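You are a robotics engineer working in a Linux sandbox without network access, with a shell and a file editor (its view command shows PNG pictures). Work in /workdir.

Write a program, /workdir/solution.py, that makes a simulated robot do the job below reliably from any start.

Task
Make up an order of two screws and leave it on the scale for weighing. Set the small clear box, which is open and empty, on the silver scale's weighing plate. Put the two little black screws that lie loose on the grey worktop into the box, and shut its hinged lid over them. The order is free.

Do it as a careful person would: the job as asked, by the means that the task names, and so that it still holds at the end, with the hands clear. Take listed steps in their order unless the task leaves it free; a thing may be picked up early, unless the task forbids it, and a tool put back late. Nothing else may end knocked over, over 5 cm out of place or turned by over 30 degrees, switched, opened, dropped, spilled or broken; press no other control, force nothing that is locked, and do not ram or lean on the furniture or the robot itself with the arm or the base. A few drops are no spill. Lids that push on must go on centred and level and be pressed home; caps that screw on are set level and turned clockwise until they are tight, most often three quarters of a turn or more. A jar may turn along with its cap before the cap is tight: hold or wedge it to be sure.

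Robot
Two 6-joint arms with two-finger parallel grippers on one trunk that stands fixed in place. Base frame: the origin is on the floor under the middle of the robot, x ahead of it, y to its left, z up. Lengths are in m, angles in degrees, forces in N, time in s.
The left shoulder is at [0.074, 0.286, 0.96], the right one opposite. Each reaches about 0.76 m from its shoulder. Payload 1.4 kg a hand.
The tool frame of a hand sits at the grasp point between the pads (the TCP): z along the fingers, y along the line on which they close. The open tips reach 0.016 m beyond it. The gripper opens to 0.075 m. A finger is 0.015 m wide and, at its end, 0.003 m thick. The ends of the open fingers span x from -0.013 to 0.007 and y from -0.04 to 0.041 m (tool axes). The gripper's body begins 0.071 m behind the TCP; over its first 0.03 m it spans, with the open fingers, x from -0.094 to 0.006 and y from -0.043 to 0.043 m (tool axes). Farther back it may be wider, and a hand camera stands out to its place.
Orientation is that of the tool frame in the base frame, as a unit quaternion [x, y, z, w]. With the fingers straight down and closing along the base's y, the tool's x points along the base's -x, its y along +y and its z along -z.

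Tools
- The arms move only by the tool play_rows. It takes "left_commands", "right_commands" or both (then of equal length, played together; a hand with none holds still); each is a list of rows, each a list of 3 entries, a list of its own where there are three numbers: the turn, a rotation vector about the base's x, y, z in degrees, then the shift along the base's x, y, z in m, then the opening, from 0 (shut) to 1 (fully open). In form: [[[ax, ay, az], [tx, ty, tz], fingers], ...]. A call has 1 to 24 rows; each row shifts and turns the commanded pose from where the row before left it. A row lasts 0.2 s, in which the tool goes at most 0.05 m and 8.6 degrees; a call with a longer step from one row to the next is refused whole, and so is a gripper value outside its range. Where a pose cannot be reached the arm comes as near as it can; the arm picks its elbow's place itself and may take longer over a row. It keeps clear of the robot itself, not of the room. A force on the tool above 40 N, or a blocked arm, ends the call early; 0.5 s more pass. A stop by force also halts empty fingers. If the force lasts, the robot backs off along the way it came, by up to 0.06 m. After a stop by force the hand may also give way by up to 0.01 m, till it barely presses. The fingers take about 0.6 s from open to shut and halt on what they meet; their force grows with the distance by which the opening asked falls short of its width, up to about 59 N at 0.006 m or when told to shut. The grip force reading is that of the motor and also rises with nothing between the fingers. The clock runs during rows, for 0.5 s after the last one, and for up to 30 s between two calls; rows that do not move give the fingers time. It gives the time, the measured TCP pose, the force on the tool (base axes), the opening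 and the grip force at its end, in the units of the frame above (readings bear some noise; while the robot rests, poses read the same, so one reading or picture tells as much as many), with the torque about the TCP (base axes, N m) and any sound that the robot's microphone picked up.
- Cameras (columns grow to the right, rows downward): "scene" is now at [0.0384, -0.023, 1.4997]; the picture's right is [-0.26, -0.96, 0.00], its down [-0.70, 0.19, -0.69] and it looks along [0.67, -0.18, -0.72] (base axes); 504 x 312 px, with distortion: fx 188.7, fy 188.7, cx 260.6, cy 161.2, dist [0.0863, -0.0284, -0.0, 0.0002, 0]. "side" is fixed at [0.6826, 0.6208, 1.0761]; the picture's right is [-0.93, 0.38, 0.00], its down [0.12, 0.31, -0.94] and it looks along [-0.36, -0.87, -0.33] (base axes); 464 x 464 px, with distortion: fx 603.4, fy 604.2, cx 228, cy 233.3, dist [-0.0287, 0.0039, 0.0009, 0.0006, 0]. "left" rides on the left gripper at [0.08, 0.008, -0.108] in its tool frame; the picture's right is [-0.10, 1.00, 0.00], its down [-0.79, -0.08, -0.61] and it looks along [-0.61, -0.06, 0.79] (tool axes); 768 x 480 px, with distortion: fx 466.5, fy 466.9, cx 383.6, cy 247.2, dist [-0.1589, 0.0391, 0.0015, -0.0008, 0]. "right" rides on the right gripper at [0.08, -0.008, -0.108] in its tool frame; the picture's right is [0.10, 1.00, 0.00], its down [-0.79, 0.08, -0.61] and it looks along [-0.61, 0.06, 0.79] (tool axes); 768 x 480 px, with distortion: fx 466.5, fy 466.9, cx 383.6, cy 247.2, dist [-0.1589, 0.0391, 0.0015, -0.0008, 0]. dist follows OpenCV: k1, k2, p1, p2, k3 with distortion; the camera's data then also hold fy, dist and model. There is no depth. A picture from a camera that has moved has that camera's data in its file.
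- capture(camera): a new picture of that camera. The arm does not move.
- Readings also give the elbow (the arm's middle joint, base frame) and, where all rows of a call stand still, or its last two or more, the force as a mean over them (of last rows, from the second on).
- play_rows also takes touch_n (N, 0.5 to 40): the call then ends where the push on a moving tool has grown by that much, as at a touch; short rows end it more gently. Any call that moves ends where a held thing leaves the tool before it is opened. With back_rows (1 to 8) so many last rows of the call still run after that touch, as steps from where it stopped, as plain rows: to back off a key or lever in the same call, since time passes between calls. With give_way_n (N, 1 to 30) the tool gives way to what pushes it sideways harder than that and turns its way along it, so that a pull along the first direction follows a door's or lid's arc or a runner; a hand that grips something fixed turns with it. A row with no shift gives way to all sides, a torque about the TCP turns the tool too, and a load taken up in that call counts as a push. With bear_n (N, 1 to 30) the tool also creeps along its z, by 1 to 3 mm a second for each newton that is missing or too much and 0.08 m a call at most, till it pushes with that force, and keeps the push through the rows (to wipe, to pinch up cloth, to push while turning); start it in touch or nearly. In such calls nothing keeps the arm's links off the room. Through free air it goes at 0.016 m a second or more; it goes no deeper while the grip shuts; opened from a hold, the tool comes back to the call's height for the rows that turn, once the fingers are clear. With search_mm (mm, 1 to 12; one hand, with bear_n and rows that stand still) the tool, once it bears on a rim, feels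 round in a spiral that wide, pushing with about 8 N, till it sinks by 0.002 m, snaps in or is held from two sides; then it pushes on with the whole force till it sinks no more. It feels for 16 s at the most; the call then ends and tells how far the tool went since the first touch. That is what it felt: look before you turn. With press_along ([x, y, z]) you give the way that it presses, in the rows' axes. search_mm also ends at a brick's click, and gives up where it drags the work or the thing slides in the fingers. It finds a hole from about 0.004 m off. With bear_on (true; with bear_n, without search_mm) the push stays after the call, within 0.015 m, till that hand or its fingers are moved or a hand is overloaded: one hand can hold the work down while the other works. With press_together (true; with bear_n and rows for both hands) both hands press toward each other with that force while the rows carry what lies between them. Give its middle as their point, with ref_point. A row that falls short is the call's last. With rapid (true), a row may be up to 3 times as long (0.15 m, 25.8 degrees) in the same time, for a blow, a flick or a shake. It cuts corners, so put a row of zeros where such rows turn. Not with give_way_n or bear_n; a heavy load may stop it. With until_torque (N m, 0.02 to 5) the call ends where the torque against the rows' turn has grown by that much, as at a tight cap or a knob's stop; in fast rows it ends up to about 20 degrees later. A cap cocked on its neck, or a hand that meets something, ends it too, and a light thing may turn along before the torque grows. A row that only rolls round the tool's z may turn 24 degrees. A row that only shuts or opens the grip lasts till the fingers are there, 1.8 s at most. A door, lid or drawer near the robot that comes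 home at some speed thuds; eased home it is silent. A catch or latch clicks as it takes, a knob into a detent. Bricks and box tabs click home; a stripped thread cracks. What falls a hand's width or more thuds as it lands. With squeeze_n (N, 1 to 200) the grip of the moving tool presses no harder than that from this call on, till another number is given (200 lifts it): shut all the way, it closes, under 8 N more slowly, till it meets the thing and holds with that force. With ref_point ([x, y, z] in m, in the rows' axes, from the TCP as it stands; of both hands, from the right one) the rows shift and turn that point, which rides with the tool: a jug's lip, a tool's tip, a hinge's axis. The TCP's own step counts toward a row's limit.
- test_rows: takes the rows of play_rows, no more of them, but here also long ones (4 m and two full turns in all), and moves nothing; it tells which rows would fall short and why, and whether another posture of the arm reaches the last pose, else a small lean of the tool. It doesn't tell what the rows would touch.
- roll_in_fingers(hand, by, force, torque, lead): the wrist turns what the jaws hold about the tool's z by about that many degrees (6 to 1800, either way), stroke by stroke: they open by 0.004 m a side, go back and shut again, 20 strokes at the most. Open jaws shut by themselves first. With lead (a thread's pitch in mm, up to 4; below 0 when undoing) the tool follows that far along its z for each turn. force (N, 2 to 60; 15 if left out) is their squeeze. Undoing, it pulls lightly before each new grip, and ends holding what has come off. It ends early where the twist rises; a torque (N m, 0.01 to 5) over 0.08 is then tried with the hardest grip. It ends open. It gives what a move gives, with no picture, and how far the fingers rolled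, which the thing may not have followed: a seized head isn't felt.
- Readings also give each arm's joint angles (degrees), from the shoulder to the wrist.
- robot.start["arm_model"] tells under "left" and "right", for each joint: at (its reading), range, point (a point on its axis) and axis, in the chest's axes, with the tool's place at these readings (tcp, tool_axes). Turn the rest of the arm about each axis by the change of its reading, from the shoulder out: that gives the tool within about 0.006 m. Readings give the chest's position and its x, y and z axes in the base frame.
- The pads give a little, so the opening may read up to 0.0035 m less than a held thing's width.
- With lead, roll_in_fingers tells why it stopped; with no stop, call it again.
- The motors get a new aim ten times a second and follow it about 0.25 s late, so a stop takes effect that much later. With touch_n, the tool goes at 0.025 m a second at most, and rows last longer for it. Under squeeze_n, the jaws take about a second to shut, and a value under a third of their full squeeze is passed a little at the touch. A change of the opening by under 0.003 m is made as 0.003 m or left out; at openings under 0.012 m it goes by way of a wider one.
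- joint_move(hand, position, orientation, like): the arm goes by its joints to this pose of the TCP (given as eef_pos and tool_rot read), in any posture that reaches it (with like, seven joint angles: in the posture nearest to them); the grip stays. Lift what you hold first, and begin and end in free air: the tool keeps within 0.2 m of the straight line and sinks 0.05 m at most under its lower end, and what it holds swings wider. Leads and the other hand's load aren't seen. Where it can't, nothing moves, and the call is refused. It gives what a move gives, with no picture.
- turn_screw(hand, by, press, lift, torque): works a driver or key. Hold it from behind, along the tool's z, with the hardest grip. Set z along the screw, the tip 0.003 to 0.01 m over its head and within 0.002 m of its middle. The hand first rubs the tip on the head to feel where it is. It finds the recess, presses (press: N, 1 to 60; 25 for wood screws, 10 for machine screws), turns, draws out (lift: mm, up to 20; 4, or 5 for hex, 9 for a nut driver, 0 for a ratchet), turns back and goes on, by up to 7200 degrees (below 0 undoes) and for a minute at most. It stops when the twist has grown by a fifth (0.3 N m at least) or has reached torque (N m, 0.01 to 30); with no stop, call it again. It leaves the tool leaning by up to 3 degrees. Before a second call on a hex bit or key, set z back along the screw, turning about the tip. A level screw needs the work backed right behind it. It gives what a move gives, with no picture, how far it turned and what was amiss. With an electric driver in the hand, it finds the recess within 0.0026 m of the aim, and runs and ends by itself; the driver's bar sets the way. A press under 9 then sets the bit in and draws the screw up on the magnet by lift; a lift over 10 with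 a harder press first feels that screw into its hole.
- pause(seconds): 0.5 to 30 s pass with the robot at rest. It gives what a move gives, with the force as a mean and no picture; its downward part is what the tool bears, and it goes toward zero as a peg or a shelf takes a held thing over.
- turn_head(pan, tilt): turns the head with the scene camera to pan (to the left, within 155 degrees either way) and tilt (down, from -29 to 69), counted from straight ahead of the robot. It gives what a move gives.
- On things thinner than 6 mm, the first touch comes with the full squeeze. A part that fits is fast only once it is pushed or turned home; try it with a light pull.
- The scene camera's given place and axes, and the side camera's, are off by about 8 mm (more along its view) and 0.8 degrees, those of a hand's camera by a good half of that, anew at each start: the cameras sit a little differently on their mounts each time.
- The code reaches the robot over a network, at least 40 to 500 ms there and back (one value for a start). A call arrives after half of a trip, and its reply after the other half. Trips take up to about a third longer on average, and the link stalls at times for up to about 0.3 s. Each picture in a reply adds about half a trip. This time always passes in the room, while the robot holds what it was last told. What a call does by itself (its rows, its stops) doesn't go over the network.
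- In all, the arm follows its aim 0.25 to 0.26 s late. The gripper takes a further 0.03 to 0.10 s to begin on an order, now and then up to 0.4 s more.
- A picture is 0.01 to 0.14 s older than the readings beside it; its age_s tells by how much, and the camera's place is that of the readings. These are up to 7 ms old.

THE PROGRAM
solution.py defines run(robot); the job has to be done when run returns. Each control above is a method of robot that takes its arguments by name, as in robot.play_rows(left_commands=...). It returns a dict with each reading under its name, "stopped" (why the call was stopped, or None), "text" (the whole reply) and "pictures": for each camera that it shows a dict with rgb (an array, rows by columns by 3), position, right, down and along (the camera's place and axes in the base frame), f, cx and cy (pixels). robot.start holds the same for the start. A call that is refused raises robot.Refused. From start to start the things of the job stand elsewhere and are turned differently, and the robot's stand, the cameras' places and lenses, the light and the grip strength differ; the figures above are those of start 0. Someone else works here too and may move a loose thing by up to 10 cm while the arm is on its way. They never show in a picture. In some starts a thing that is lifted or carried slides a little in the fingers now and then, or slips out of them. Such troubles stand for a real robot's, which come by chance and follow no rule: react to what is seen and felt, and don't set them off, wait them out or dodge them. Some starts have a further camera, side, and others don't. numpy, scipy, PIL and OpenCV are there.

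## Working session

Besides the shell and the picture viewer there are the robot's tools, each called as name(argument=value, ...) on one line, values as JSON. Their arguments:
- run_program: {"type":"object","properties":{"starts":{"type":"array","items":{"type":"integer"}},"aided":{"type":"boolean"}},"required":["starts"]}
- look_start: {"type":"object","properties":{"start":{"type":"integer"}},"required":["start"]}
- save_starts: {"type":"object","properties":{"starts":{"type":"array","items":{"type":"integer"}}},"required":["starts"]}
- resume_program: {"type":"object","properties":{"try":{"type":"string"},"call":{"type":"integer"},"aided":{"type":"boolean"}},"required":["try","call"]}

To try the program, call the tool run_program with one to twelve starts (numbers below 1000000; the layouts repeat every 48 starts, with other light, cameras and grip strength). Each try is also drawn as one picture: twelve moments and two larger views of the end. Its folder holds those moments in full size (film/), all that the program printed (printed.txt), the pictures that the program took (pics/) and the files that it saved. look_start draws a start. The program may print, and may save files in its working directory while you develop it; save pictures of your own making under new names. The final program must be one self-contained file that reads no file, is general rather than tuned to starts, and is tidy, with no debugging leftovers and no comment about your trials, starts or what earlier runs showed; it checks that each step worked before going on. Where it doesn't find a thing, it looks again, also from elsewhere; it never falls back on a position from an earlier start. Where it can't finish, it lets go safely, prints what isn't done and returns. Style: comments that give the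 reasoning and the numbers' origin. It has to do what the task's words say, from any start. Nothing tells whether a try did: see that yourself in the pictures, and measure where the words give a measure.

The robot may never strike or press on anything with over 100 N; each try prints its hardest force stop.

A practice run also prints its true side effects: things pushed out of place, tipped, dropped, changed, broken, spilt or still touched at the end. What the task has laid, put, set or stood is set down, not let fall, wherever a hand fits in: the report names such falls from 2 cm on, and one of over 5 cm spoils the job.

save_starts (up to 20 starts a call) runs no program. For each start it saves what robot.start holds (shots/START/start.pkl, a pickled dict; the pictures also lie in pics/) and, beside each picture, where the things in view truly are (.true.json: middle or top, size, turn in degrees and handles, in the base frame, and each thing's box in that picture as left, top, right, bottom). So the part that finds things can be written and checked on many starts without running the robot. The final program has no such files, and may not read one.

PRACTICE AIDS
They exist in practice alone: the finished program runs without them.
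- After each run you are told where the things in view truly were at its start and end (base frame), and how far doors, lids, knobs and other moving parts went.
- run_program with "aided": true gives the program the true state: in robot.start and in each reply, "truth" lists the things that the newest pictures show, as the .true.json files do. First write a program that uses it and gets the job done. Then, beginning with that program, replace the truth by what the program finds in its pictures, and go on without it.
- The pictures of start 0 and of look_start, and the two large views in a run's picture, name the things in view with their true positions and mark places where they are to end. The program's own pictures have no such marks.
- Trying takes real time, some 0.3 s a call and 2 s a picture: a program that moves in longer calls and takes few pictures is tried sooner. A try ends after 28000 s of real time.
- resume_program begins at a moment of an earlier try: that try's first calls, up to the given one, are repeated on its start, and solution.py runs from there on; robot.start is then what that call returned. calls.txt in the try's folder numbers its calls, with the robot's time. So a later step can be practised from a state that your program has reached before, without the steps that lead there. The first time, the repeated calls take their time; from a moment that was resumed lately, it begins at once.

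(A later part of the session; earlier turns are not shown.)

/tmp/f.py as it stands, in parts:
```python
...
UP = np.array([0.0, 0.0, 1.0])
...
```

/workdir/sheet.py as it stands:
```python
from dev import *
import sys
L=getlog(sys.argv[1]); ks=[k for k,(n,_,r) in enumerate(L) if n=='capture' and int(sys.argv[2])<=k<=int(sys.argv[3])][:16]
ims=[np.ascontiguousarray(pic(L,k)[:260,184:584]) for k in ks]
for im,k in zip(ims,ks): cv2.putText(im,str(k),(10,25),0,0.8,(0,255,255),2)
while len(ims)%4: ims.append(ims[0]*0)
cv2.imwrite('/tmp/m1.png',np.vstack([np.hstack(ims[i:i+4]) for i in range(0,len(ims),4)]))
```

run_program(starts=[944731,59815,380549,284421,308965,137390,385726,894468,576739,817424,193319,5387])

```text
start 944731: the program ran to its end; ended at 139 s after 93 calls; force stops 0; side effects: none; picture: runs/067_start944731/film.png
truly, at the start (base frame, m): clear screw box middle [0.47, -0.206, 0.785], turned -101.0 degrees; kitchen scale pan top [0.522, 0.01, 0.798], turned -90.0 degrees; motor screw middle [0.522, -0.225, 0.783], turned 120.0 degrees; screw box top [0.47, -0.206, 0.784], turned -101.0 degrees; motor screw middle [0.547, 0.132, 0.783], turned -127.0 degrees; screw box lid middle [0.502, -0.212, 0.8], turned to 150.0 degrees (shut 0.0, open 150.0); kitchen scale tare button middle [0.418, -0.045, 0.799], slid to -0.0 (shut 0.0, open 0.002); kitchen scale middle [0.504, 0.01, 0.789], turned -90.0 degrees; top drawer middle [0.511, 0.01, 0.668], slid to 0.0 (shut 0.0, open 0.365); top right parts cabinet drawer middle [0.715, -0.136, 1.015], slid to 0.0 (shut 0.0, open 0.125); middle right parts cabinet drawer middle [0.715, -0.136, 0.917], slid to 0.0 (shut 0.0, open 0.125); top third parts cabinet drawer middle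 [0.715, -0.039, 1.015], slid to 0.0 (shut 0.0, open 0.125); bottom right parts cabinet drawer middle [0.715, -0.136, 0.82], slid to 0.0 (shut 0.0, open 0.125); middle third parts cabinet drawer middle [0.715, -0.039, 0.917], slid to 0.0 (shut 0.0, open 0.125); top second parts cabinet drawer middle [0.715, 0.058, 1.015], slid to 0.0 (shut 0.0, open 0.125); small servo middle [0.697, -0.041, 0.806], turned -80.0 degrees
truly, at the end (base frame, m): clear screw box middle [0.536, -0.006, 0.803], turned -140.0 degrees; kitchen scale pan top [0.522, 0.01, 0.798], turned -90.0 degrees; motor screw middle [0.52, -0.009, 0.805], turned 124.0 degrees; screw box top [0.536, -0.006, 0.802], turned -140.0 degrees; motor screw middle [0.54, 0.004, 0.805], turned -127.0 degrees; screw box lid middle [0.536, -0.006, 0.81], turned to -0.0 degrees (shut 0.0, open 150.0); kitchen scale tare button middle [0.418, -0.045, 0.799], slid to -0.0 (shut 0.0, open 0.002); steel parts dish middle [0.545, 0.45, 0.767], turned -90.0 degrees; bench brush middle [0.25, 0.59, 0.764], turned -80.0 degrees; cell tester middle [0.4, 0.57, 0.765], turned -99.0 degrees; aa battery middle [0.494, 0.55, 0.757], turned -70.0 degrees; kitchen scale middle [0.504, 0.01, 0.789], turned -90.0 degrees; motor screw middle [0.688, 0.155, 0.892], turned -70.0 degrees; aa battery middle [0.523, 0.588, 0.757], turned 8.0 degrees; aa battery middle [0.5, 0.616, 0.757], turned -18.0 degrees; top left parts cabinet drawer middle [0.715, 0.155, 1.015], slid to 0.0 (shut 0.0, open 0.125)
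truly, parts that move: screw box lid turns from 0 (shut) to 150 (open) degrees: 150 at the start, 0 to 150 on the way, -0 at the end; kitchen scale tare button slides from 0 (shut) to 2 (open) mm: -0 at the start, -0 to -0 on the way, -0 at the end; top drawer slides from 0 (shut) to 365 (open) mm: 0 at the start, 0 to 0 on the way, 0 at the end; top right parts cabinet drawer slides from 0 (shut) to 125 (open) mm: 0 at the start, 0 to 0 on the way, 0 at the end; middle right parts cabinet drawer slides from 0 (shut) to 125 (open) mm: 0 at the start, 0 to 0 on the way, 0 at the end; top third parts cabinet drawer slides from 0 (shut) to 125 (open) mm: 0 at the start, 0 to 0 on the way, 0 at the end; bottom right parts cabinet drawer slides from 0 (shut) to 125 (open) mm: 0 at the start, 0 to 0 on the way, 0 at the end; middle third parts cabinet drawer slides from 0 (shut) to 125 (open) mm: 0 at the start, 0 to 0 on the way, 0 at the end
#17 the box isn't where it was

start 59815: the program ran to its end; ended at 145 s after 86 calls; force stops 0; side effects: none; picture: runs/067_start59815/film.png
truly, at the start (base frame, m): clear screw box middle [0.53, -0.173, 0.785], turned 89.0 degrees; kitchen scale pan top [0.578, 0.035, 0.798], turned -90.0 degrees; motor screw middle [0.449, -0.212, 0.783], turned 104.0 degrees; screw box top [0.53, -0.173, 0.784], turned 89.0 degrees; motor screw middle [0.658, 0.202, 0.783], turned -104.0 degrees; screw box lid middle [0.498, -0.172, 0.8], turned to 150.0 degrees (shut 0.0, open 150.0); kitchen scale tare button middle [0.474, -0.02, 0.799], slid to -0.0 (shut 0.0, open 0.002); kitchen scale middle [0.56, 0.035, 0.789], turned -90.0 degrees
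truly, at the end (base frame, m): clear screw box middle [0.56, 0.018, 0.803], turned 149.0 degrees; kitchen scale pan top [0.578, 0.035, 0.798], turned -90.0 degrees; motor screw middle [0.568, 0.017, 0.804], turned 100.0 degrees; screw box top [0.56, 0.018, 0.802], turned 149.0 degrees; motor screw middle [0.55, 0.03, 0.805], turned -111.0 degrees; screw box lid middle [0.561, 0.018, 0.81], turned to 0.0 degrees (shut 0.0, open 150.0); bench brush middle [0.35, 0.59, 0.764], turned -80.0 degrees; kitchen scale tare button middle [0.474, -0.02, 0.799], slid to -0.0 (shut 0.0, open 0.002); cell tester middle [0.5, 0.57, 0.765], turned -99.0 degrees; kitchen scale middle [0.56, 0.035, 0.789], turned -90.0 degrees; battery tin middle [0.15, 0.67, 0.775], turned -90.0 degrees
truly, parts that move: screw box lid turns from 0 (shut) to 150 (open) degrees: 150 at the start, 0 to 150 on the way, 0 at the end; kitchen scale tare button slides from 0 (shut) to 2 (open) mm: -0 at the start, -0 to -0 on the way, -0 at the end; top drawer slides from 0 (shut) to 365 (open) mm: 0 at the start, 0 to 0 on the way, 0 at the end; middle right parts cabinet drawer slides from 0 (shut) to 125 (open) mm: 0 at the start, 0 to 0 on the way, 0 at the end; top right parts cabinet drawer slides from 0 (shut) to 125 (open) mm: 0 at the start, 0 to 0 on the way, 0 at the end; bottom right parts cabinet drawer slides from 0 (shut) to 125 (open) mm: 0 at the start, 0 to 0 on the way, 0 at the end; middle third parts cabinet drawer slides from 0 (shut) to 125 (open) mm: 0 at the start, 0 to 0 on the way, 0 at the end; top third parts cabinet drawer slides from 0 (shut) to 125 (open) mm: 0 at the start, 0 to 0 on the way, 0 at the end

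start 380549: the program ran to its end; ended at 135 s after 88 calls; force stops 0; side effects: none; picture: runs/067_start380549/film.png
truly, at the start (base frame, m): clear screw box middle [0.58, -0.126, 0.785], turned 130.0 degrees; kitchen scale pan top [0.528, 0.079, 0.798], turned -90.0 degrees; motor screw middle [0.46, -0.05, 0.783], turned -42.0 degrees; screw box top [0.58, -0.126, 0.784], turned 130.0 degrees; motor screw middle [0.534, 0.198, 0.783], turned -138.0 degrees; screw box lid middle [0.555, -0.147, 0.8], turned to 150.0 degrees (shut 0.0, open 150.0); kitchen scale tare button middle [0.424, 0.024, 0.799], slid to -0.0 (shut 0.0, open 0.002); kitchen scale middle [0.51, 0.079, 0.789], turned -90.0 degrees; top drawer middle [0.561, 0.01, 0.668], slid to 0.0 (shut 0.0, open 0.365)
truly, at the end (base frame, m): clear screw box middle [0.522, 0.069, 0.803], turned 146.0 degrees; kitchen scale pan top [0.528, 0.079, 0.798], turned -90.0 degrees; motor screw middle [0.529, 0.061, 0.804], turned -29.0 degrees; screw box top [0.522, 0.069, 0.802], turned 146.0 degrees; motor screw middle [0.513, 0.083, 0.805], turned -117.0 degrees; screw box lid middle [0.522, 0.07, 0.81], turned to -0.0 degrees (shut 0.0, open 150.0); kitchen scale tare button middle [0.424, 0.024, 0.799], slid to -0.0 (shut 0.0, open 0.002); bench brush middle [0.3, 0.59, 0.764], turned -80.0 degrees; kitchen scale middle [0.51, 0.079, 0.789], turned -90.0 degrees; cell tester middle [0.45, 0.57, 0.765], turned -99.0 degrees; steel parts dish middle [0.595, 0.45, 0.767], turned -90.0 degrees
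truly, parts that move: screw box lid turns from 0 (shut) to 150 (open) degrees: 150 at the start, 0 to 150 on the way, -0 at the end; kitchen scale tare button slides from 0 (shut) to 2 (open) mm: -0 at the start, -0 to -0 on the way, -0 at the end; top drawer slides from 0 (shut) to 365 (open) mm: 0 at the start, 0 to 0 on the way, 0 at the end; top right parts cabinet drawer slides from 0 (shut) to 125 (open) mm: 0 at the start, 0 to 0 on the way, 0 at the end; middle right parts cabinet drawer slides from 0 (shut) to 125 (open) mm: 0 at the start, 0 to 0 on the way, 0 at the end; bottom right parts cabinet drawer slides from 0 (shut) to 125 (open) mm: 0 at the start, 0 to 0 on the way, 0 at the end; middle third parts cabinet drawer slides from 0 (shut) to 125 (open) mm: 0 at the start, 0 to 0 on the way, 0 at the end; top third parts cabinet drawer slides from 0 (shut) to 125 (open) mm: 0 at the start, 0 to 0 on the way, 0 at the end

start 284421: the program ran to its end; ended at 177 s after 97 calls; force stops 0; side effects: none; picture: runs/067_start284421/film.png
truly, at the start (base frame, m): clear screw box middle [0.573, -0.174, 0.785], turned 110.0 degrees; kitchen scale pan top [0.578, 0.078, 0.798], turned -90.0 degrees; motor screw middle [0.51, -0.185, 0.783], turned 110.0 degrees; screw box top [0.573, -0.174, 0.784], turned 110.0 degrees; motor screw middle [0.491, 0.205, 0.783], turned -18.0 degrees; screw box lid middle [0.543, -0.185, 0.8], turned to 150.0 degrees (shut 0.0, open 150.0); kitchen scale tare button middle [0.474, 0.023, 0.799], slid to -0.0 (shut 0.0, open 0.002); kitchen scale middle [0.56, 0.078, 0.789], turned -90.0 degrees
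truly, at the end (base frame, m): clear screw box middle [0.569, 0.066, 0.803], turned 150.0 degrees; kitchen scale pan top [0.578, 0.078, 0.798], turned -90.0 degrees; motor screw middle [0.578, 0.064, 0.804], turned 127.0 degrees; screw box top [0.569, 0.066, 0.802], turned 150.0 degrees; motor screw middle [0.561, 0.079, 0.805], turned -107.0 degrees; screw box lid middle [0.569, 0.066, 0.81], turned to -0.0 degrees (shut 0.0, open 150.0); bench brush middle [0.35, 0.59, 0.764], turned -80.0 degrees; sprung minus contact middle [0.468, 0.549, 0.776], slid to -0.0 (shut 0.0, open 0.005); kitchen scale tare button middle [0.474, 0.023, 0.799], slid to -0.0 (shut 0.0, open 0.002); test button middle [0.513, 0.543, 0.771], slid to -0.0 (shut 0.0, open 0.003); kitchen scale middle [0.56, 0.078, 0.789], turned -90.0 degrees; cell tester middle [0.5, 0.57, 0.765], turned -99.0 degrees; steel parts dish middle [0.645, 0.45, 0.767], turned -90.0 degrees; aa battery middle [0.594, 0.55, 0.757], turned -70.0 degrees
truly, parts that move: screw box lid turns from 0 (shut) to 150 (open) degrees: 150 at the start, 0 to 150 on the way, -0 at the end; kitchen scale tare button slides from 0 (shut) to 2 (open) mm: -0 at the start, -0 to -0 on the way, -0 at the end; sprung minus contact slides from 0 (shut) to 5 (open) mm: -0 at the start, -0 to -0 on the way, -0 at the end; test button slides from 0 (shut) to 3 (open) mm: -0 at the start, -0 to -0 on the way, -0 at the end; top drawer slides from 0 (shut) to 365 (open) mm: 0 at the start, 0 to 0 on the way, 0 at the end; middle right parts cabinet drawer slides from 0 (shut) to 125 (open) mm: 0 at the start, 0 to 0 on the way, 0 at the end; top right parts cabinet drawer slides from 0 (shut) to 125 (open) mm: 0 at the start, 0 to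 0 on the way, 0 at the end; bottom right parts cabinet drawer slides from 0 (shut) to 125 (open) mm: 0 at the start, 0 to 0 on the way, 0 at the end
#56 the screw isn't where it was

start 308965: the program ran to its end; ended at 172 s after 95 calls; force stops 0; side effects: none; picture: runs/067_start308965/film.png
truly, at the start (base frame, m): clear screw box middle [0.454, -0.141, 0.785], turned 53.0 degrees; kitchen scale pan top [0.578, 0.069, 0.798], turned -90.0 degrees; motor screw middle [0.547, -0.074, 0.783], turned -140.0 degrees; screw box top [0.454, -0.141, 0.784], turned 53.0 degrees; motor screw middle [0.507, 0.219, 0.783], turned 33.0 degrees; screw box lid middle [0.428, -0.122, 0.8], turned to 150.0 degrees (shut 0.0, open 150.0); kitchen scale tare button middle [0.474, 0.014, 0.799], slid to -0.0 (shut 0.0, open 0.002); kitchen scale middle [0.56, 0.069, 0.789], turned -90.0 degrees
truly, at the end (base frame, m): clear screw box middle [0.575, 0.072, 0.803], turned 29.0 degrees; kitchen scale pan top [0.578, 0.069, 0.798], turned -90.0 degrees; motor screw middle [0.589, 0.074, 0.804], turned -54.0 degrees; screw box top [0.575, 0.072, 0.802], turned 29.0 degrees; motor screw middle [0.559, 0.067, 0.804], turned 39.0 degrees; screw box lid middle [0.575, 0.072, 0.81], turned to 0.0 degrees (shut 0.0, open 150.0); bench brush middle [0.35, 0.59, 0.764], turned -80.0 degrees; kitchen scale tare button middle [0.474, 0.014, 0.799], slid to -0.0 (shut 0.0, open 0.002); kitchen scale middle [0.56, 0.069, 0.789], turned -90.0 degrees; cell tester middle [0.5, 0.57, 0.765], turned -99.0 degrees; steel parts dish middle [0.645, 0.45, 0.767], turned -90.0 degrees
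truly, parts that move: screw box lid turns from 0 (shut) to 150 (open) degrees: 150 at the start, 0 to 150 on the way, 0 at the end; kitchen scale tare button slides from 0 (shut) to 2 (open) mm: -0 at the start, -0 to -0 on the way, -0 at the end; top drawer slides from 0 (shut) to 365 (open) mm: 0 at the start, 0 to 0 on the way, 0 at the end; middle right parts cabinet drawer slides from 0 (shut) to 125 (open) mm: 0 at the start, 0 to 0 on the way, 0 at the end; top right parts cabinet drawer slides from 0 (shut) to 125 (open) mm: 0 at the start, 0 to 0 on the way, 0 at the end; bottom right parts cabinet drawer slides from 0 (shut) to 125 (open) mm: 0 at the start, 0 to 0 on the way, 0 at the end; middle third parts cabinet drawer slides from 0 (shut) to 125 (open) mm: 0 at the start, 0 to 0 on the way, 0 at the end; top third parts cabinet drawer slides from 0 (shut) to 125 (open) mm: 0 at the start, 0 to 0 on the way, 0 at the end
#18 the box isn't where it was

start 137390: the program ran to its end; ended at 162 s after 100 calls; force stops 0; side effects: none; picture: runs/067_start137390/film.png
truly, at the start (base frame, m): clear screw box middle [0.529, -0.14, 0.785], turned 155.0 degrees; kitchen scale pan top [0.547, 0.01, 0.798], turned -90.0 degrees; motor screw middle [0.488, -0.209, 0.783], turned 69.0 degrees; screw box top [0.529, -0.14, 0.784], turned 155.0 degrees; motor screw middle [0.528, 0.127, 0.783], turned 144.0 degrees; screw box lid middle [0.515, -0.169, 0.8], turned to 150.0 degrees (shut 0.0, open 150.0); kitchen scale tare button middle [0.443, -0.045, 0.799], slid to -0.0 (shut 0.0, open 0.002); kitchen scale middle [0.529, 0.01, 0.789], turned -90.0 degrees
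truly, at the end (base frame, m): clear screw box middle [0.544, 0.002, 0.803], turned 150.0 degrees; kitchen scale pan top [0.547, 0.01, 0.798], turned -90.0 degrees; motor screw middle [0.551, 0.0, 0.804], turned 113.0 degrees; screw box top [0.544, 0.002, 0.802], turned 150.0 degrees; motor screw middle [0.538, 0.014, 0.805], turned 59.0 degrees; screw box lid middle [0.545, 0.003, 0.81], turned to 0.0 degrees (shut 0.0, open 150.0); kitchen scale tare button middle [0.443, -0.045, 0.799], slid to -0.0 (shut 0.0, open 0.002); sprung minus contact middle [0.468, 0.549, 0.776], slid to -0.0 (shut 0.0, open 0.005); bench brush middle [0.35, 0.59, 0.764], turned -80.0 degrees; test button middle [0.513, 0.543, 0.771], slid to -0.0 (shut 0.0, open 0.003); cell tester middle [0.5, 0.57, 0.765], turned -99.0 degrees; kitchen scale middle [0.529, 0.01, 0.789], turned -90.0 degrees; steel parts dish middle [0.645, 0.45, 0.767], turned -90.0 degrees
truly, parts that move: screw box lid turns from 0 (shut) to 150 (open) degrees: 150 at the start, 0 to 150 on the way, 0 at the end; kitchen scale tare button slides from 0 (shut) to 2 (open) mm: -0 at the start, -0 to -0 on the way, -0 at the end; sprung minus contact slides from 0 (shut) to 5 (open) mm: -0 at the start, -0 to -0 on the way, -0 at the end; test button slides from 0 (shut) to 3 (open) mm: -0 at the start, -0 to -0 on the way, -0 at the end; top drawer slides from 0 (shut) to 365 (open) mm: 0 at the start, 0 to 0 on the way, 0 at the end; middle right parts cabinet drawer slides from 0 (shut) to 125 (open) mm: 0 at the start, 0 to 0 on the way, 0 at the end; top right parts cabinet drawer slides from 0 (shut) to 125 (open) mm: 0 at the start, 0 to 0 on the way, 0 at the end; bottom right parts cabinet drawer slides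 from 0 (shut) to 125 (open) mm: 0 at the start, 0 to 0 on the way, 0 at the end
#17 the box isn't where it was

start 385726: the program ran to its end; ended at 187 s after 114 calls; force stops 0; side effects: none; picture: runs/067_start385726/film.png
truly, at the start (base frame, m): clear screw box middle [0.531, -0.065, 0.785], turned 36.0 degrees; kitchen scale pan top [0.578, 0.091, 0.798], turned -90.0 degrees; motor screw middle [0.444, -0.057, 0.783], turned -134.0 degrees; screw box top [0.531, -0.065, 0.784], turned 36.0 degrees; motor screw middle [0.474, 0.207, 0.783], turned 34.0 degrees; screw box lid middle [0.512, -0.039, 0.8], turned to 150.0 degrees (shut 0.0, open 150.0); kitchen scale tare button middle [0.474, 0.036, 0.799], slid to -0.0 (shut 0.0, open 0.002); kitchen scale middle [0.56, 0.091, 0.789], turned -90.0 degrees
truly, at the end (base frame, m): clear screw box middle [0.58, 0.105, 0.803], turned -29.0 degrees; kitchen scale pan top [0.578, 0.091, 0.798], turned -90.0 degrees; motor screw middle [0.575, 0.11, 0.804], turned -65.0 degrees; screw box top [0.58, 0.105, 0.802], turned -29.0 degrees; motor screw middle [0.589, 0.096, 0.805], turned 65.0 degrees; screw box lid middle [0.58, 0.105, 0.81], turned to -0.0 degrees (shut 0.0, open 150.0); kitchen scale tare button middle [0.474, 0.036, 0.799], slid to -0.0 (shut 0.0, open 0.002); bench brush middle [0.35, 0.59, 0.764], turned -80.0 degrees; kitchen scale middle [0.56, 0.091, 0.789], turned -90.0 degrees; cell tester middle [0.5, 0.57, 0.765], turned -99.0 degrees; steel parts dish middle [0.645, 0.45, 0.767], turned -90.0 degrees
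truly, parts that move: screw box lid turns from 0 (shut) to 150 (open) degrees: 150 at the start, 0 to 150 on the way, -0 at the end; kitchen scale tare button slides from 0 (shut) to 2 (open) mm: -0 at the start, -0 to -0 on the way, -0 at the end; top drawer slides from 0 (shut) to 365 (open) mm: 0 at the start, 0 to 0 on the way, 0 at the end; middle right parts cabinet drawer slides from 0 (shut) to 125 (open) mm: 0 at the start, 0 to 0 on the way, 0 at the end; top right parts cabinet drawer slides from 0 (shut) to 125 (open) mm: 0 at the start, 0 to 0 on the way, 0 at the end; bottom right parts cabinet drawer slides from 0 (shut) to 125 (open) mm: 0 at the start, 0 to 0 on the way, 0 at the end; middle third parts cabinet drawer slides from 0 (shut) to 125 (open) mm: 0 at the start, 0 to 0 on the way, 0 at the end; top third parts cabinet drawer slides from 0 (shut) to 125 (open) mm: 0 at the start, 0 to 0 on the way, 0 at the end
#17 the box isn't where it was
#36 the box isn't gripped as meant

start 894468: the program ran to its end; ended at 215 s after 128 calls; force stops 0; side effects: none; picture: runs/067_start894468/film.png
truly, at the start (base frame, m): clear screw box middle [0.634, -0.176, 0.785], turned -5.0 degrees; kitchen scale pan top [0.612, 0.01, 0.798], turned -90.0 degrees; motor screw middle [0.497, -0.123, 0.783], turned -104.0 degrees; screw box top [0.634, -0.176, 0.784], turned -5.0 degrees; motor screw middle [0.667, 0.181, 0.783], turned 178.0 degrees; screw box lid middle [0.637, -0.144, 0.8], turned to 150.0 degrees (shut 0.0, open 150.0); kitchen scale tare button middle [0.508, -0.045, 0.799], slid to -0.0 (shut 0.0, open 0.002); kitchen scale middle [0.594, 0.01, 0.789], turned -90.0 degrees
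truly, at the end (base frame, m): clear screw box middle [0.591, 0.017, 0.803], turned 17.0 degrees; kitchen scale pan top [0.612, 0.01, 0.798], turned -90.0 degrees; motor screw middle [0.58, 0.008, 0.804], turned 122.0 degrees; screw box top [0.591, 0.017, 0.802], turned 17.0 degrees; motor screw middle [0.598, 0.014, 0.805], turned 156.0 degrees; screw box lid middle [0.591, 0.016, 0.81], turned to -0.0 degrees (shut 0.0, open 150.0); bench brush middle [0.35, 0.59, 0.764], turned -80.0 degrees; kitchen scale tare button middle [0.508, -0.045, 0.799], slid to -0.0 (shut 0.0, open 0.002); cell tester middle [0.5, 0.57, 0.765], turned -99.0 degrees; steel parts dish middle [0.645, 0.45, 0.767], turned -90.0 degrees; battery tin middle [0.15, 0.67, 0.775], turned -90.0 degrees
truly, parts that move: screw box lid turns from 0 (shut) to 150 (open) degrees: 150 at the start, 0 to 150 on the way, -0 at the end; kitchen scale tare button slides from 0 (shut) to 2 (open) mm: -0 at the start, -0 to -0 on the way, -0 at the end; top drawer slides from 0 (shut) to 365 (open) mm: 0 at the start, 0 to 0 on the way, 0 at the end; middle right parts cabinet drawer slides from 0 (shut) to 125 (open) mm: 0 at the start, 0 to 0 on the way, 0 at the end; top right parts cabinet drawer slides from 0 (shut) to 125 (open) mm: 0 at the start, 0 to 0 on the way, 0 at the end; bottom right parts cabinet drawer slides from 0 (shut) to 125 (open) mm: 0 at the start, 0 to 0 on the way, 0 at the end; middle third parts cabinet drawer slides from 0 (shut) to 125 (open) mm: 0 at the start, 0 to 0 on the way, 0 at the end; top third parts cabinet drawer slides from 0 (shut) to 125 (open) mm: 0 at the start, 0 to 0 on the way, 0 at the end
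#49 stopped in row 9 (right hand): the held thing left the tool; the comma

start 576739: the program ran to its end; ended at 181 s after 90 calls; force stops 0; side effects: none; picture: runs/067_start576739/film.png
truly, at the start (base frame, m): clear screw box middle [0.555, -0.217, 0.785], turned 75.0 degrees; kitchen scale pan top [0.616, -0.04, 0.798], turned -90.0 degrees; motor screw middle [0.469, -0.219, 0.783], turned -10.0 degrees; screw box top [0.555, -0.217, 0.784], turned 75.0 degrees; motor screw middle [0.588, 0.154, 0.783], turned 45.0 degrees; screw box lid middle [0.524, -0.209, 0.8], turned to 150.0 degrees (shut 0.0, open 150.0); kitchen scale tare button middle [0.512, -0.095, 0.799], slid to -0.0 (shut 0.0, open 0.002); kitchen scale middle [0.598, -0.04, 0.789], turned -90.0 degrees
truly, at the end (base frame, m): clear screw box middle [0.614, -0.039, 0.803], turned 14.0 degrees; kitchen scale pan top [0.616, -0.04, 0.798], turned -90.0 degrees; motor screw middle [0.629, -0.038, 0.805], turned -71.0 degrees; screw box top [0.614, -0.039, 0.802], turned 14.0 degrees; motor screw middle [0.598, -0.045, 0.804], turned 50.0 degrees; screw box lid middle [0.614, -0.039, 0.81], turned to -0.0 degrees (shut 0.0, open 150.0); bench brush middle [0.35, 0.54, 0.764], turned -80.0 degrees; kitchen scale tare button middle [0.512, -0.095, 0.799], slid to -0.0 (shut 0.0, open 0.002); test button middle [0.513, 0.493, 0.771], slid to -0.0 (shut 0.0, open 0.003); cell tester middle [0.5, 0.52, 0.765], turned -99.0 degrees; battery tin middle [0.15, 0.62, 0.775], turned -90.0 degrees; aa battery middle [0.594, 0.5, 0.757], turned -70.0 degrees; steel parts dish middle [0.645, 0.4, 0.767], turned -90.0 degrees; battery pack middle [0.495, 0.62,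 0.764], turned 13.0 degrees; kitchen scale middle [0.598, -0.04, 0.789], turned -90.0 degrees
truly, parts that move: screw box lid turns from 0 (shut) to 150 (open) degrees: 150 at the start, 0 to 150 on the way, -0 at the end; kitchen scale tare button slides from 0 (shut) to 2 (open) mm: -0 at the start, -0 to -0 on the way, -0 at the end; test button slides from 0 (shut) to 3 (open) mm: -0 at the start, -0 to -0 on the way, -0 at the end; top drawer slides from 0 (shut) to 365 (open) mm: 0 at the start, 0 to 0 on the way, 0 at the end; middle right parts cabinet drawer slides from 0 (shut) to 125 (open) mm: 0 at the start, 0 to 0 on the way, 0 at the end; top right parts cabinet drawer slides from 0 (shut) to 125 (open) mm: 0 at the start, 0 to 0 on the way, 0 at the end; bottom right parts cabinet drawer slides from 0 (shut) to 125 (open) mm: 0 at the start, 0 to 0 on the way, 0 at the end; middle third parts cabinet drawer slides from 0 (shut) to 125 (open) mm: 0 at the start, 0 to 0 on the way, 0 at the end

start 817424: the program ran to its end; ended at 176 s after 102 calls; force stops 0; side effects: none; picture: runs/067_start817424/film.png
truly, at the start (base frame, m): clear screw box middle [0.56, -0.081, 0.785], turned 0.0 degrees; kitchen scale pan top [0.478, 0.092, 0.798], turned -90.0 degrees; motor screw middle [0.37, -0.121, 0.783], turned -9.0 degrees; screw box top [0.56, -0.081, 0.784], turned 0.0 degrees; motor screw middle [0.402, 0.269, 0.783], turned -31.0 degrees; screw box lid middle [0.56, -0.049, 0.8], turned to 150.0 degrees (shut 0.0, open 150.0); kitchen scale tare button middle [0.374, 0.037, 0.799], slid to -0.0 (shut 0.0, open 0.002); kitchen scale middle [0.46, 0.092, 0.789], turned -90.0 degrees; top drawer middle [0.511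, 0.06, 0.668], slid to 0.0 (shut 0.0, open 0.365)
truly, at the end (base frame, m): clear screw box middle [0.467, 0.087, 0.803], turned 52.0 degrees; kitchen scale pan top [0.478, 0.092, 0.798], turned -90.0 degrees; motor screw middle [0.479, 0.094, 0.805], turned -38.0 degrees; screw box top [0.467, 0.087, 0.802], turned 52.0 degrees; motor screw middle [0.454, 0.075, 0.804], turned -75.0 degrees; screw box lid middle [0.467, 0.086, 0.81], turned to 0.0 degrees (shut 0.0, open 150.0); kitchen scale middle [0.46, 0.092, 0.789], turned -90.0 degrees; kitchen scale tare button middle [0.374, 0.037, 0.799], slid to -0.0 (shut 0.0, open 0.002); test button middle [0.413, 0.593, 0.771], slid to -0.0 (shut 0.0, open 0.003); steel parts dish middle [0.545, 0.5, 0.767], turned -90.0 degrees; cell tester middle [0.4, 0.62, 0.765], turned -99.0 degrees; bench brush middle [0.25, 0.64, 0.764], turned -80.0 degrees; aa battery middle [0.494, 0.6, 0.757], turned -70.0 degrees; top left parts cabinet drawer middle [0.715, 0.205, 1.015], slid to 0.0 (shut 0.0, open 0.125); middle left parts cabinet drawer middle [0.715, 0.205, 0.917], slid to 0.0 (shut 0.0, open 0.125); top drawer middle [0.511, 0.06, 0.668], slid to 0.0 (shut 0.0, open 0.365)
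truly, parts that move: screw box lid turns from 0 (shut) to 150 (open) degrees: 150 at the start, 0 to 150 on the way, 0 at the end; kitchen scale tare button slides from 0 (shut) to 2 (open) mm: -0 at the start, -0 to -0 on the way, -0 at the end; top drawer slides from 0 (shut) to 365 (open) mm: 0 at the start, 0 to 0 on the way, 0 at the end; test button slides from 0 (shut) to 3 (open) mm: -0 at the start, -0 to -0 on the way, -0 at the end; top left parts cabinet drawer slides from 0 (shut) to 125 (open) mm: 0 at the start, 0 to 0 on the way, 0 at the end; middle left parts cabinet drawer slides from 0 (shut) to 125 (open) mm: 0 at the start, 0 to 0 on the way, 0 at the end; top right parts cabinet drawer slides from 0 (shut) to 125 (open) mm: 0 at the start, 0 to 0 on the way, 0 at the end; middle right parts cabinet drawer slides from 0 (shut) to 125 (open) mm: 0 at the start, 0 to 0 on the way, 0 at the end
#61 the screw isn't gripped as meant

start 193319: the program ran to its end; ended at 140 s after 83 calls; force stops 0; side effects: none; picture: runs/067_start193319/film.png
truly, at the start (base frame, m): clear screw box middle [0.541, -0.142, 0.785], turned 160.0 degrees; kitchen scale pan top [0.528, 0.073, 0.798], turned -90.0 degrees; motor screw middle [0.413, -0.134, 0.783], turned -145.0 degrees; screw box top [0.541, -0.142, 0.784], turned 160.0 degrees; motor screw middle [0.381, 0.172, 0.783], turned 69.0 degrees; screw box lid middle [0.53, -0.173, 0.8], turned to 150.0 degrees (shut 0.0, open 150.0); kitchen scale tare button middle [0.424, 0.018, 0.799], slid to -0.0 (shut 0.0, open 0.002); kitchen scale middle [0.51, 0.073, 0.789], turned -90.0 degrees
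truly, at the end (base frame, m): clear screw box middle [0.521, 0.055, 0.803], turned 151.0 degrees; kitchen scale pan top [0.528, 0.073, 0.798], turned -90.0 degrees; motor screw middle [0.531, 0.048, 0.804], turned -43.0 degrees; screw box top [0.521, 0.055, 0.802], turned 151.0 degrees; motor screw middle [0.514, 0.068, 0.805], turned 67.0 degrees; screw box lid middle [0.521, 0.055, 0.81], turned to -0.0 degrees (shut 0.0, open 150.0); sprung minus contact middle [0.418, 0.549, 0.776], slid to -0.0 (shut 0.0, open 0.005); kitchen scale tare button middle [0.424, 0.018, 0.799], slid to -0.0 (shut 0.0, open 0.002); bench brush middle [0.3, 0.59, 0.764], turned -80.0 degrees; test button middle [0.463, 0.543, 0.771], slid to -0.0 (shut 0.0, open 0.003); kitchen scale middle [0.51, 0.073, 0.789], turned -90.0 degrees; cell tester middle [0.45, 0.57, 0.765], turned -99.0 degrees; steel parts dish middle [0.595, 0.45, 0.767], turned -90.0 degrees; aa battery middle [0.544, 0.55, 0.757], turned -70.0 degrees
truly, parts that move: screw box lid turns from 0 (shut) to 150 (open) degrees: 150 at the start, -0 to 150 on the way, -0 at the end; kitchen scale tare button slides from 0 (shut) to 2 (open) mm: -0 at the start, -0 to -0 on the way, -0 at the end; sprung minus contact slides from 0 (shut) to 5 (open) mm: -0 at the start, -0 to -0 on the way, -0 at the end; test button slides from 0 (shut) to 3 (open) mm: -0 at the start, -0 to -0 on the way, -0 at the end; top right parts cabinet drawer slides from 0 (shut) to 125 (open) mm: 0 at the start, 0 to 0 on the way, 0 at the end; top drawer slides from 0 (shut) to 365 (open) mm: 0 at the start, 0 to 0 on the way, 0 at the end; middle right parts cabinet drawer slides from 0 (shut) to 125 (open) mm: 0 at the start, 0 to 0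 on the way, 0 at the end; bottom right parts cabinet drawer slides from 0 (shut) to 125 (open) mm: 0 at the start, 0 to 0 on the way, 0 at the end

start 5387: the program ran to its end; ended at 129 s after 84 calls; force stops 0; side effects: none; picture: runs/067_start5387/film.png
truly, at the start (base frame, m): clear screw box middle [0.512, -0.121, 0.785], turned -75.0 degrees; kitchen scale pan top [0.538, 0.01, 0.798], turned -90.0 degrees; motor screw middle [0.507, -0.211, 0.783], turned -79.0 degrees; screw box top [0.512, -0.121, 0.784], turned -75.0 degrees; motor screw middle [0.471, 0.223, 0.783], turned 169.0 degrees; screw box lid middle [0.543, -0.113, 0.8], turned to 150.0 degrees (shut 0.0, open 150.0); kitchen scale tare button middle [0.434, -0.045, 0.799], slid to -0.0 (shut 0.0, open 0.002); kitchen scale middle [0.52, 0.01, 0.789], turned -90.0 degrees
truly, at the end (base frame, m): clear screw box middle [0.556, 0.026, 0.803], turned -46.0 degrees; kitchen scale pan top [0.538, 0.01, 0.798], turned -90.0 degrees; motor screw middle [0.564, 0.019, 0.805], turned -62.0 degrees; screw box top [0.556, 0.026, 0.802], turned -46.0 degrees; motor screw middle [0.542, 0.033, 0.805], turned -124.0 degrees; screw box lid middle [0.556, 0.026, 0.81], turned to 0.0 degrees (shut 0.0, open 150.0); kitchen scale tare button middle [0.434, -0.045, 0.799], slid to -0.0 (shut 0.0, open 0.002); bench brush middle [0.35, 0.59, 0.764], turned -80.0 degrees; test button middle [0.513, 0.543, 0.771], slid to -0.0 (shut 0.0, open 0.003); cell tester middle [0.5, 0.57, 0.765], turned -99.0 degrees; kitchen scale middle [0.52, 0.01, 0.789], turned -90.0 degrees; battery tin middle [0.15, 0.67, 0.775], turned -90.0 degrees; steel parts dish middle [0.645,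 0.45, 0.767], turned -90.0 degrees
truly, parts that move: screw box lid turns from 0 (shut) to 150 (open) degrees: 150 at the start, 0 to 150 on the way, 0 at the end; kitchen scale tare button slides from 0 (shut) to 2 (open) mm: -0 at the start, -0 to -0 on the way, -0 at the end; test button slides from 0 (shut) to 3 (open) mm: -0 at the start, -0 to -0 on the way, -0 at the end; top drawer slides from 0 (shut) to 365 (open) mm: 0 at the start, 0 to 0 on the way, 0 at the end; middle right parts cabinet drawer slides from 0 (shut) to 125 (open) mm: 0 at the start, 0 to 0 on the way, 0 at the end; top right parts cabinet drawer slides from 0 (shut) to 125 (open) mm: 0 at the start, 0 to 0 on the way, 0 at the end; bottom right parts cabinet drawer slides from 0 (shut) to 125 (open) mm: 0 at the start, 0 to 0 on the way, 0 at the end; middle third parts cabinet drawer slides from 0 (shut) to 125 (open) mm: 0 at the start, 0 to 0 on the way, 0 at the end
```

```bash
cd /workdir && for a in "385726 28 42" "894468 38 80" "817424 52 72"; do set -- $a; echo == $1; cut -c1-170 runs/067_start$1/notes.txt | grep -v "spot_box\| inside" | awk -F'[# ]' -v lo=$2 -v hi=$3 '$2>=lo && $2<=hi'; done; grep -c " UP" runs/067*/notes.txt | grep -v ":0"
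```

```text
== 385726
#31 look l 289 [-1.7 -1.8 -2. ] 
#31 box (0.4767,-0.1377,-10.1; 0.67) 150.0 
#35 down [ 0.8 -0.9  3.2] F [-8.5, 11.0, 0.2] gap 0.0201 0.2 
#36 shut [ 2.1 -2.4  5.5] F [-5.0, 5.6, 0.8] gap 0.0 38.9 
#36 SETBACK the box isn't gripped as meant 
#39 stand (0.5603,0.0916,-30.0; 0.00) carry <1.3 left [ 471. -153.  786.] h-10 l40 b0 0.0018> 
#42 look l 376 [ 0.1 -0.1 -1.5] 
#42 box (0.4750,-0.1527,-10.2; 0.62) 150.0 
== 894468
#41 look r 196 [-0.3 -0.3 -1.6] 
#41 box (0.5900,-0.0061,15.8; 0.72) 150.0 
#41 screw (0.4916,-0.1266,-105.0; 0.96) <1.5 right [ 486. -125.  780.] h-15 l5 b0 True> <1.5 right [ 486. -125.  780.] h-15 l5 b0 True> local [-127.6  -89.1  -18. ] 
#43 look r 179 [-0.3  0.6 -0.5] 
#43 seen (0.4912,-0.1274,-105.0; 0.89) 
#45 hop [-0.1 -0.1  1. ] 
#46 look r 127 [-0.5  1.   0.3] 
#46 miss [-0.8  0.5  1.8] 
#47 pinch [ 485.5 -125.3  782.1] F [0.3, -0.7, 4.7] gap 0.0105 6.5 
#47 shut [-0.8  1.1  2.1] F [0.3, -0.7, 4.7] gap 0.0105 6.5 
#49 !! stopped in row 9 (right hand): the held thing left the tool; the commanded pose is now the measured one
#49 SETBACK stopped in row 9 (right hand): the held thing left the tool; the commanded pose is now the measured one 
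#51 screw (0.6623,0.1776,-175.0; 0.96) <11.7 left [667. 178. 780.] h5 l40 b0 False> <11.7 left [667. 178. 780.] h5 l40 b0 False> local [119.6 157.  -18. ] 
#55 look l 134 [-0.   0.8  0.7] 
#55 seen (0.6623,0.1779,-180.0; 0.84) 
#57 hop [ 1.1 -0.7  1.3] 
#58 hop [-1.3  0.1  1.4] 
#59 hop [ 2.3 -0.9  1.3] 
#60 hop [ 1.  -0.5  1.1] 
#61 hop [-1.6  0.8  1.1] 
#62 hop [1.3 1.  1.7] 
#63 look l 76 [-0.5 -2.   0.7] 
#63 miss [ 1.5 -1.9  1.7] 
#64 hop [-0.1 -1.   1. ] 
#65 look l 83 [-1. -2.  1.] 
#65 miss [-0.9 -1.2  1.3] 
#66 !! stopped in row 1 (left hand): the held thing left the tool; the commanded pose is now the measured one
#66 shut [ 2.1 -3.7  2.3] F [-0.1, -0.8, -1.0] gap 0.0048 5.6 
#69 look l 100 [-0.2  1.  -0.9] 
#69 box (0.5907,-0.0090,16.8; 0.57) 150.0 
#74 in [-0.9  1.2 -0.8] F [-7.4, 4.6, 0.9] gap 0.0048 4.8 
#78 look l 131 [-0.4  0.5 -2. ] 
#78 box (0.5906,-0.0079,15.4; 0.57) 150.0 
== 817424
#52 look r 198 [-1.6  0.2 -0. ] 
#52 box (0.4835,0.0872,53.6; 0.68) 150.0 
#52 screw (0.3966,0.2801,-30.0; 0.96) <1.1 left [394. 275. 780.] h60 l5 b0 True> <1.1 left [394. 275. 780.] h60 l5 b0 True> local [103.6 184.4 -18. ] 
#55 look l 226 [-0.7 -0.   0.4] 
#55 seen (0.3970,0.2802,-30.0; 0.93) 
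#57 hop [-1.3 -0.3  2.1] 
#58 look l 173 [-1.  -0.3  0.5] 
#58 miss [15.4 14.8  2.2] 
#59 hop [-0.6  0.2  2.2] 
#60 look l 151 [-1.   0.3  0.5] 
#60 miss [-0.1  0.4  2.2] 
#61 pinch [399.1 253.7 782.4] F [0.7, 0.3, 4.8] gap 0.0066 0.4 
#61 shut [0.3 0.3 2.4] F [0.7, 0.3, 4.8] gap 0.0066 0.4 
#61 SETBACK the screw isn't gripped as meant 
#63 screw (0.3970,0.2802,-30.0; 0.93) <1.1 left [394. 276. 780.] h60 l5 b0 True> <1.1 left [394. 276. 780.] h60 l5 b0 True> local [103.9 184.2 -18. ] 
#65 look l 213 [-1.2 -1.2  0.2] 
#65 seen (0.3981,0.2789,-30.0; 0.91) 
#67 hop [-0.5 -0.1  1.8] 
#68 look l 172 [-1.3 -1.2  0.8] 
#68 miss [-1.   2.7  2.4] 
#69 hop [-0.  -1.   2.4] 
#70 look l 171 [-1.2 -0.2  0.7] 
#70 miss [ 0.6 -4.9  2.3] 
#71 hop [-0.7 -0.   2.3] 
#72 look l 175 [-1.1 -1.   0.7] 
#72 miss [-0.6  3.   2.2] 
```

```bash
cd /workdir && python3 sheet.py 067_start817424 55 72 && cp /tmp/m1.png /tmp/a.png && python3 sheet.py 067_start385726 24 46 && python3 -c "
import cv2,numpy as np
cv2.imwrite('/tmp/m1.png',np.vstack([cv2.imread('/tmp/a.png'),cv2.imread('/tmp/m1.png')]))"; cut -c1-170 runs/067_start385726/notes.txt | grep -v "spot_box\| inside" | awk -F'[# ]' '$2>=20 && $2<=31'
```

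```text
#21 look r 468 [ 0.  -1.   0.2] 
#24 look l 506 [ 0.4  0.  -1.1] 
#24 stand (0.5603,0.0916,-30.0; 0.00) carry <1.3 left [ 471. -153.  786.] h-10 l40 b0 0.0018> 
#26 look l 315 [ 0.  -0.9 -1.7] 
#26 box (0.4771,-0.1378,-10.2; 0.68) 150.0 
#31 look l 289 [-1.7 -1.8 -2. ] 
#31 box (0.4767,-0.1377,-10.1; 0.67) 150.0 
```

View /tmp/m1.png

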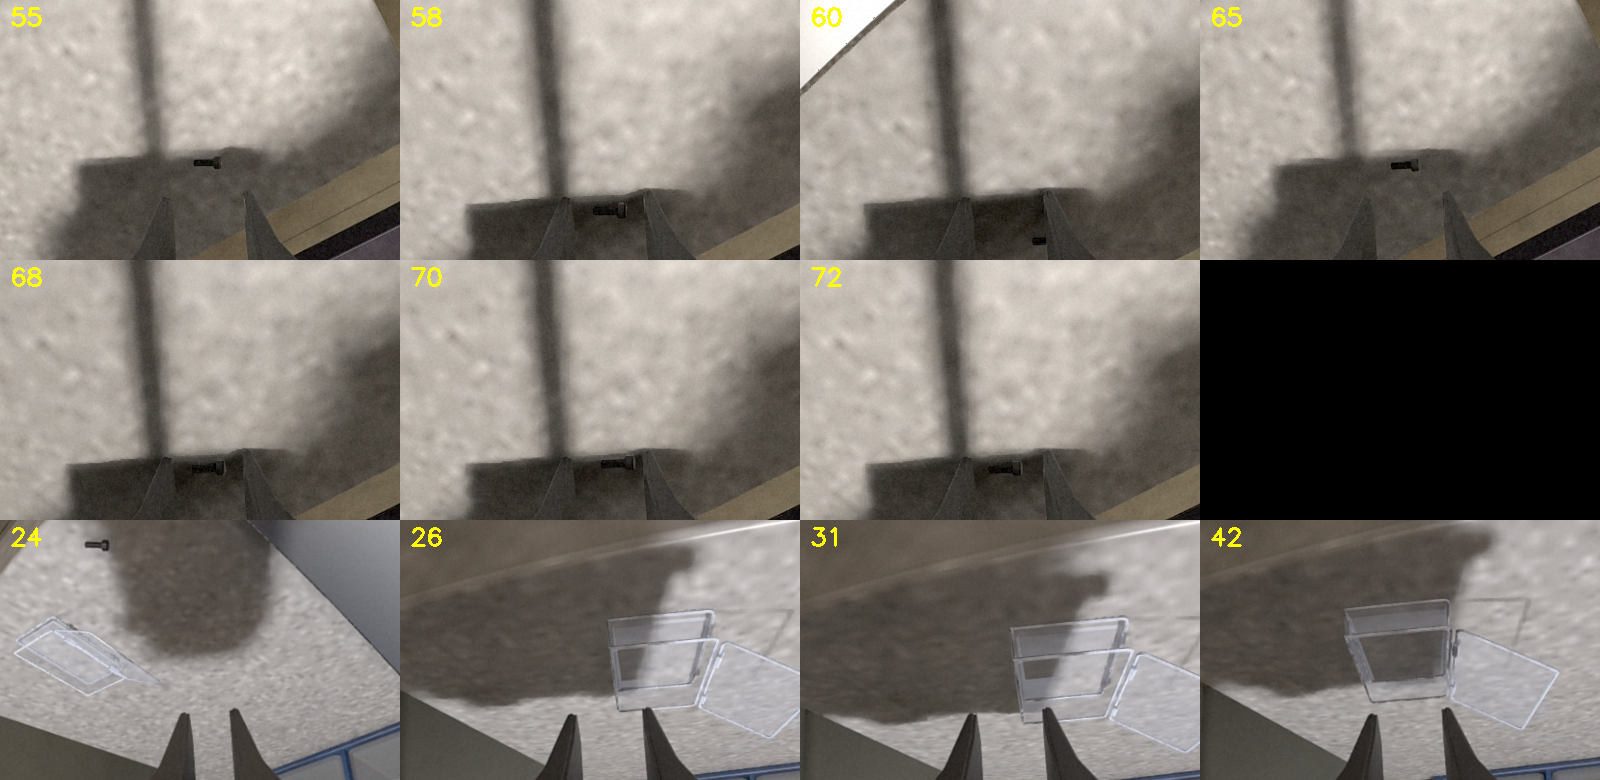

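```bash
cd /workdir && cp -r src src_v5 2>/dev/null; wc -l src/*.py && cat build.py && grep -n "spot_again" -n src/*.py
```

```text
   184 src/a_base.py
   285 src/b_map.py
   356 src/c_find.py
   273 src/d_arm.py
   259 src/e_plan.py
   569 src/f_job.py
    59 src/z_tap.py
  1985 total
import sys,glob,re
# build.py [final] | [exp file] [resume_try call]
a=sys.argv[1:]
parts=[open(f).read() for f in sorted(glob.glob('/workdir/src/[a-y]_*.py'))]
if a and a[0]=='final':
    s=re.sub(r'^ *note\(.*\n','',''.join(parts),flags=re.M).replace('except Setback as setback:','except Setback:')
    open(a[1] if len(a)>1 else '/workdir/solution.py','w').write(s); sys.exit()
exp=open(a.pop(0)).read() if a and a[0].endswith('.py') else 'main = run\n'
res=(a[0],int(a[1])) if a else None
open('/workdir/solution.py','w').write(''.join(parts)+'\n\n'+exp+f'\nRESUME={res!r}\n'+open('/workdir/src/z_tap.py').read())
src/f_job.py:278:    def spot_again(self, view, screw):
src/f_job.py:385:            screw = self.spot_again(self.look(touching=True), screw) or screw
src/f_job.py:406:        seen = self.spot_again(view, screw)
```

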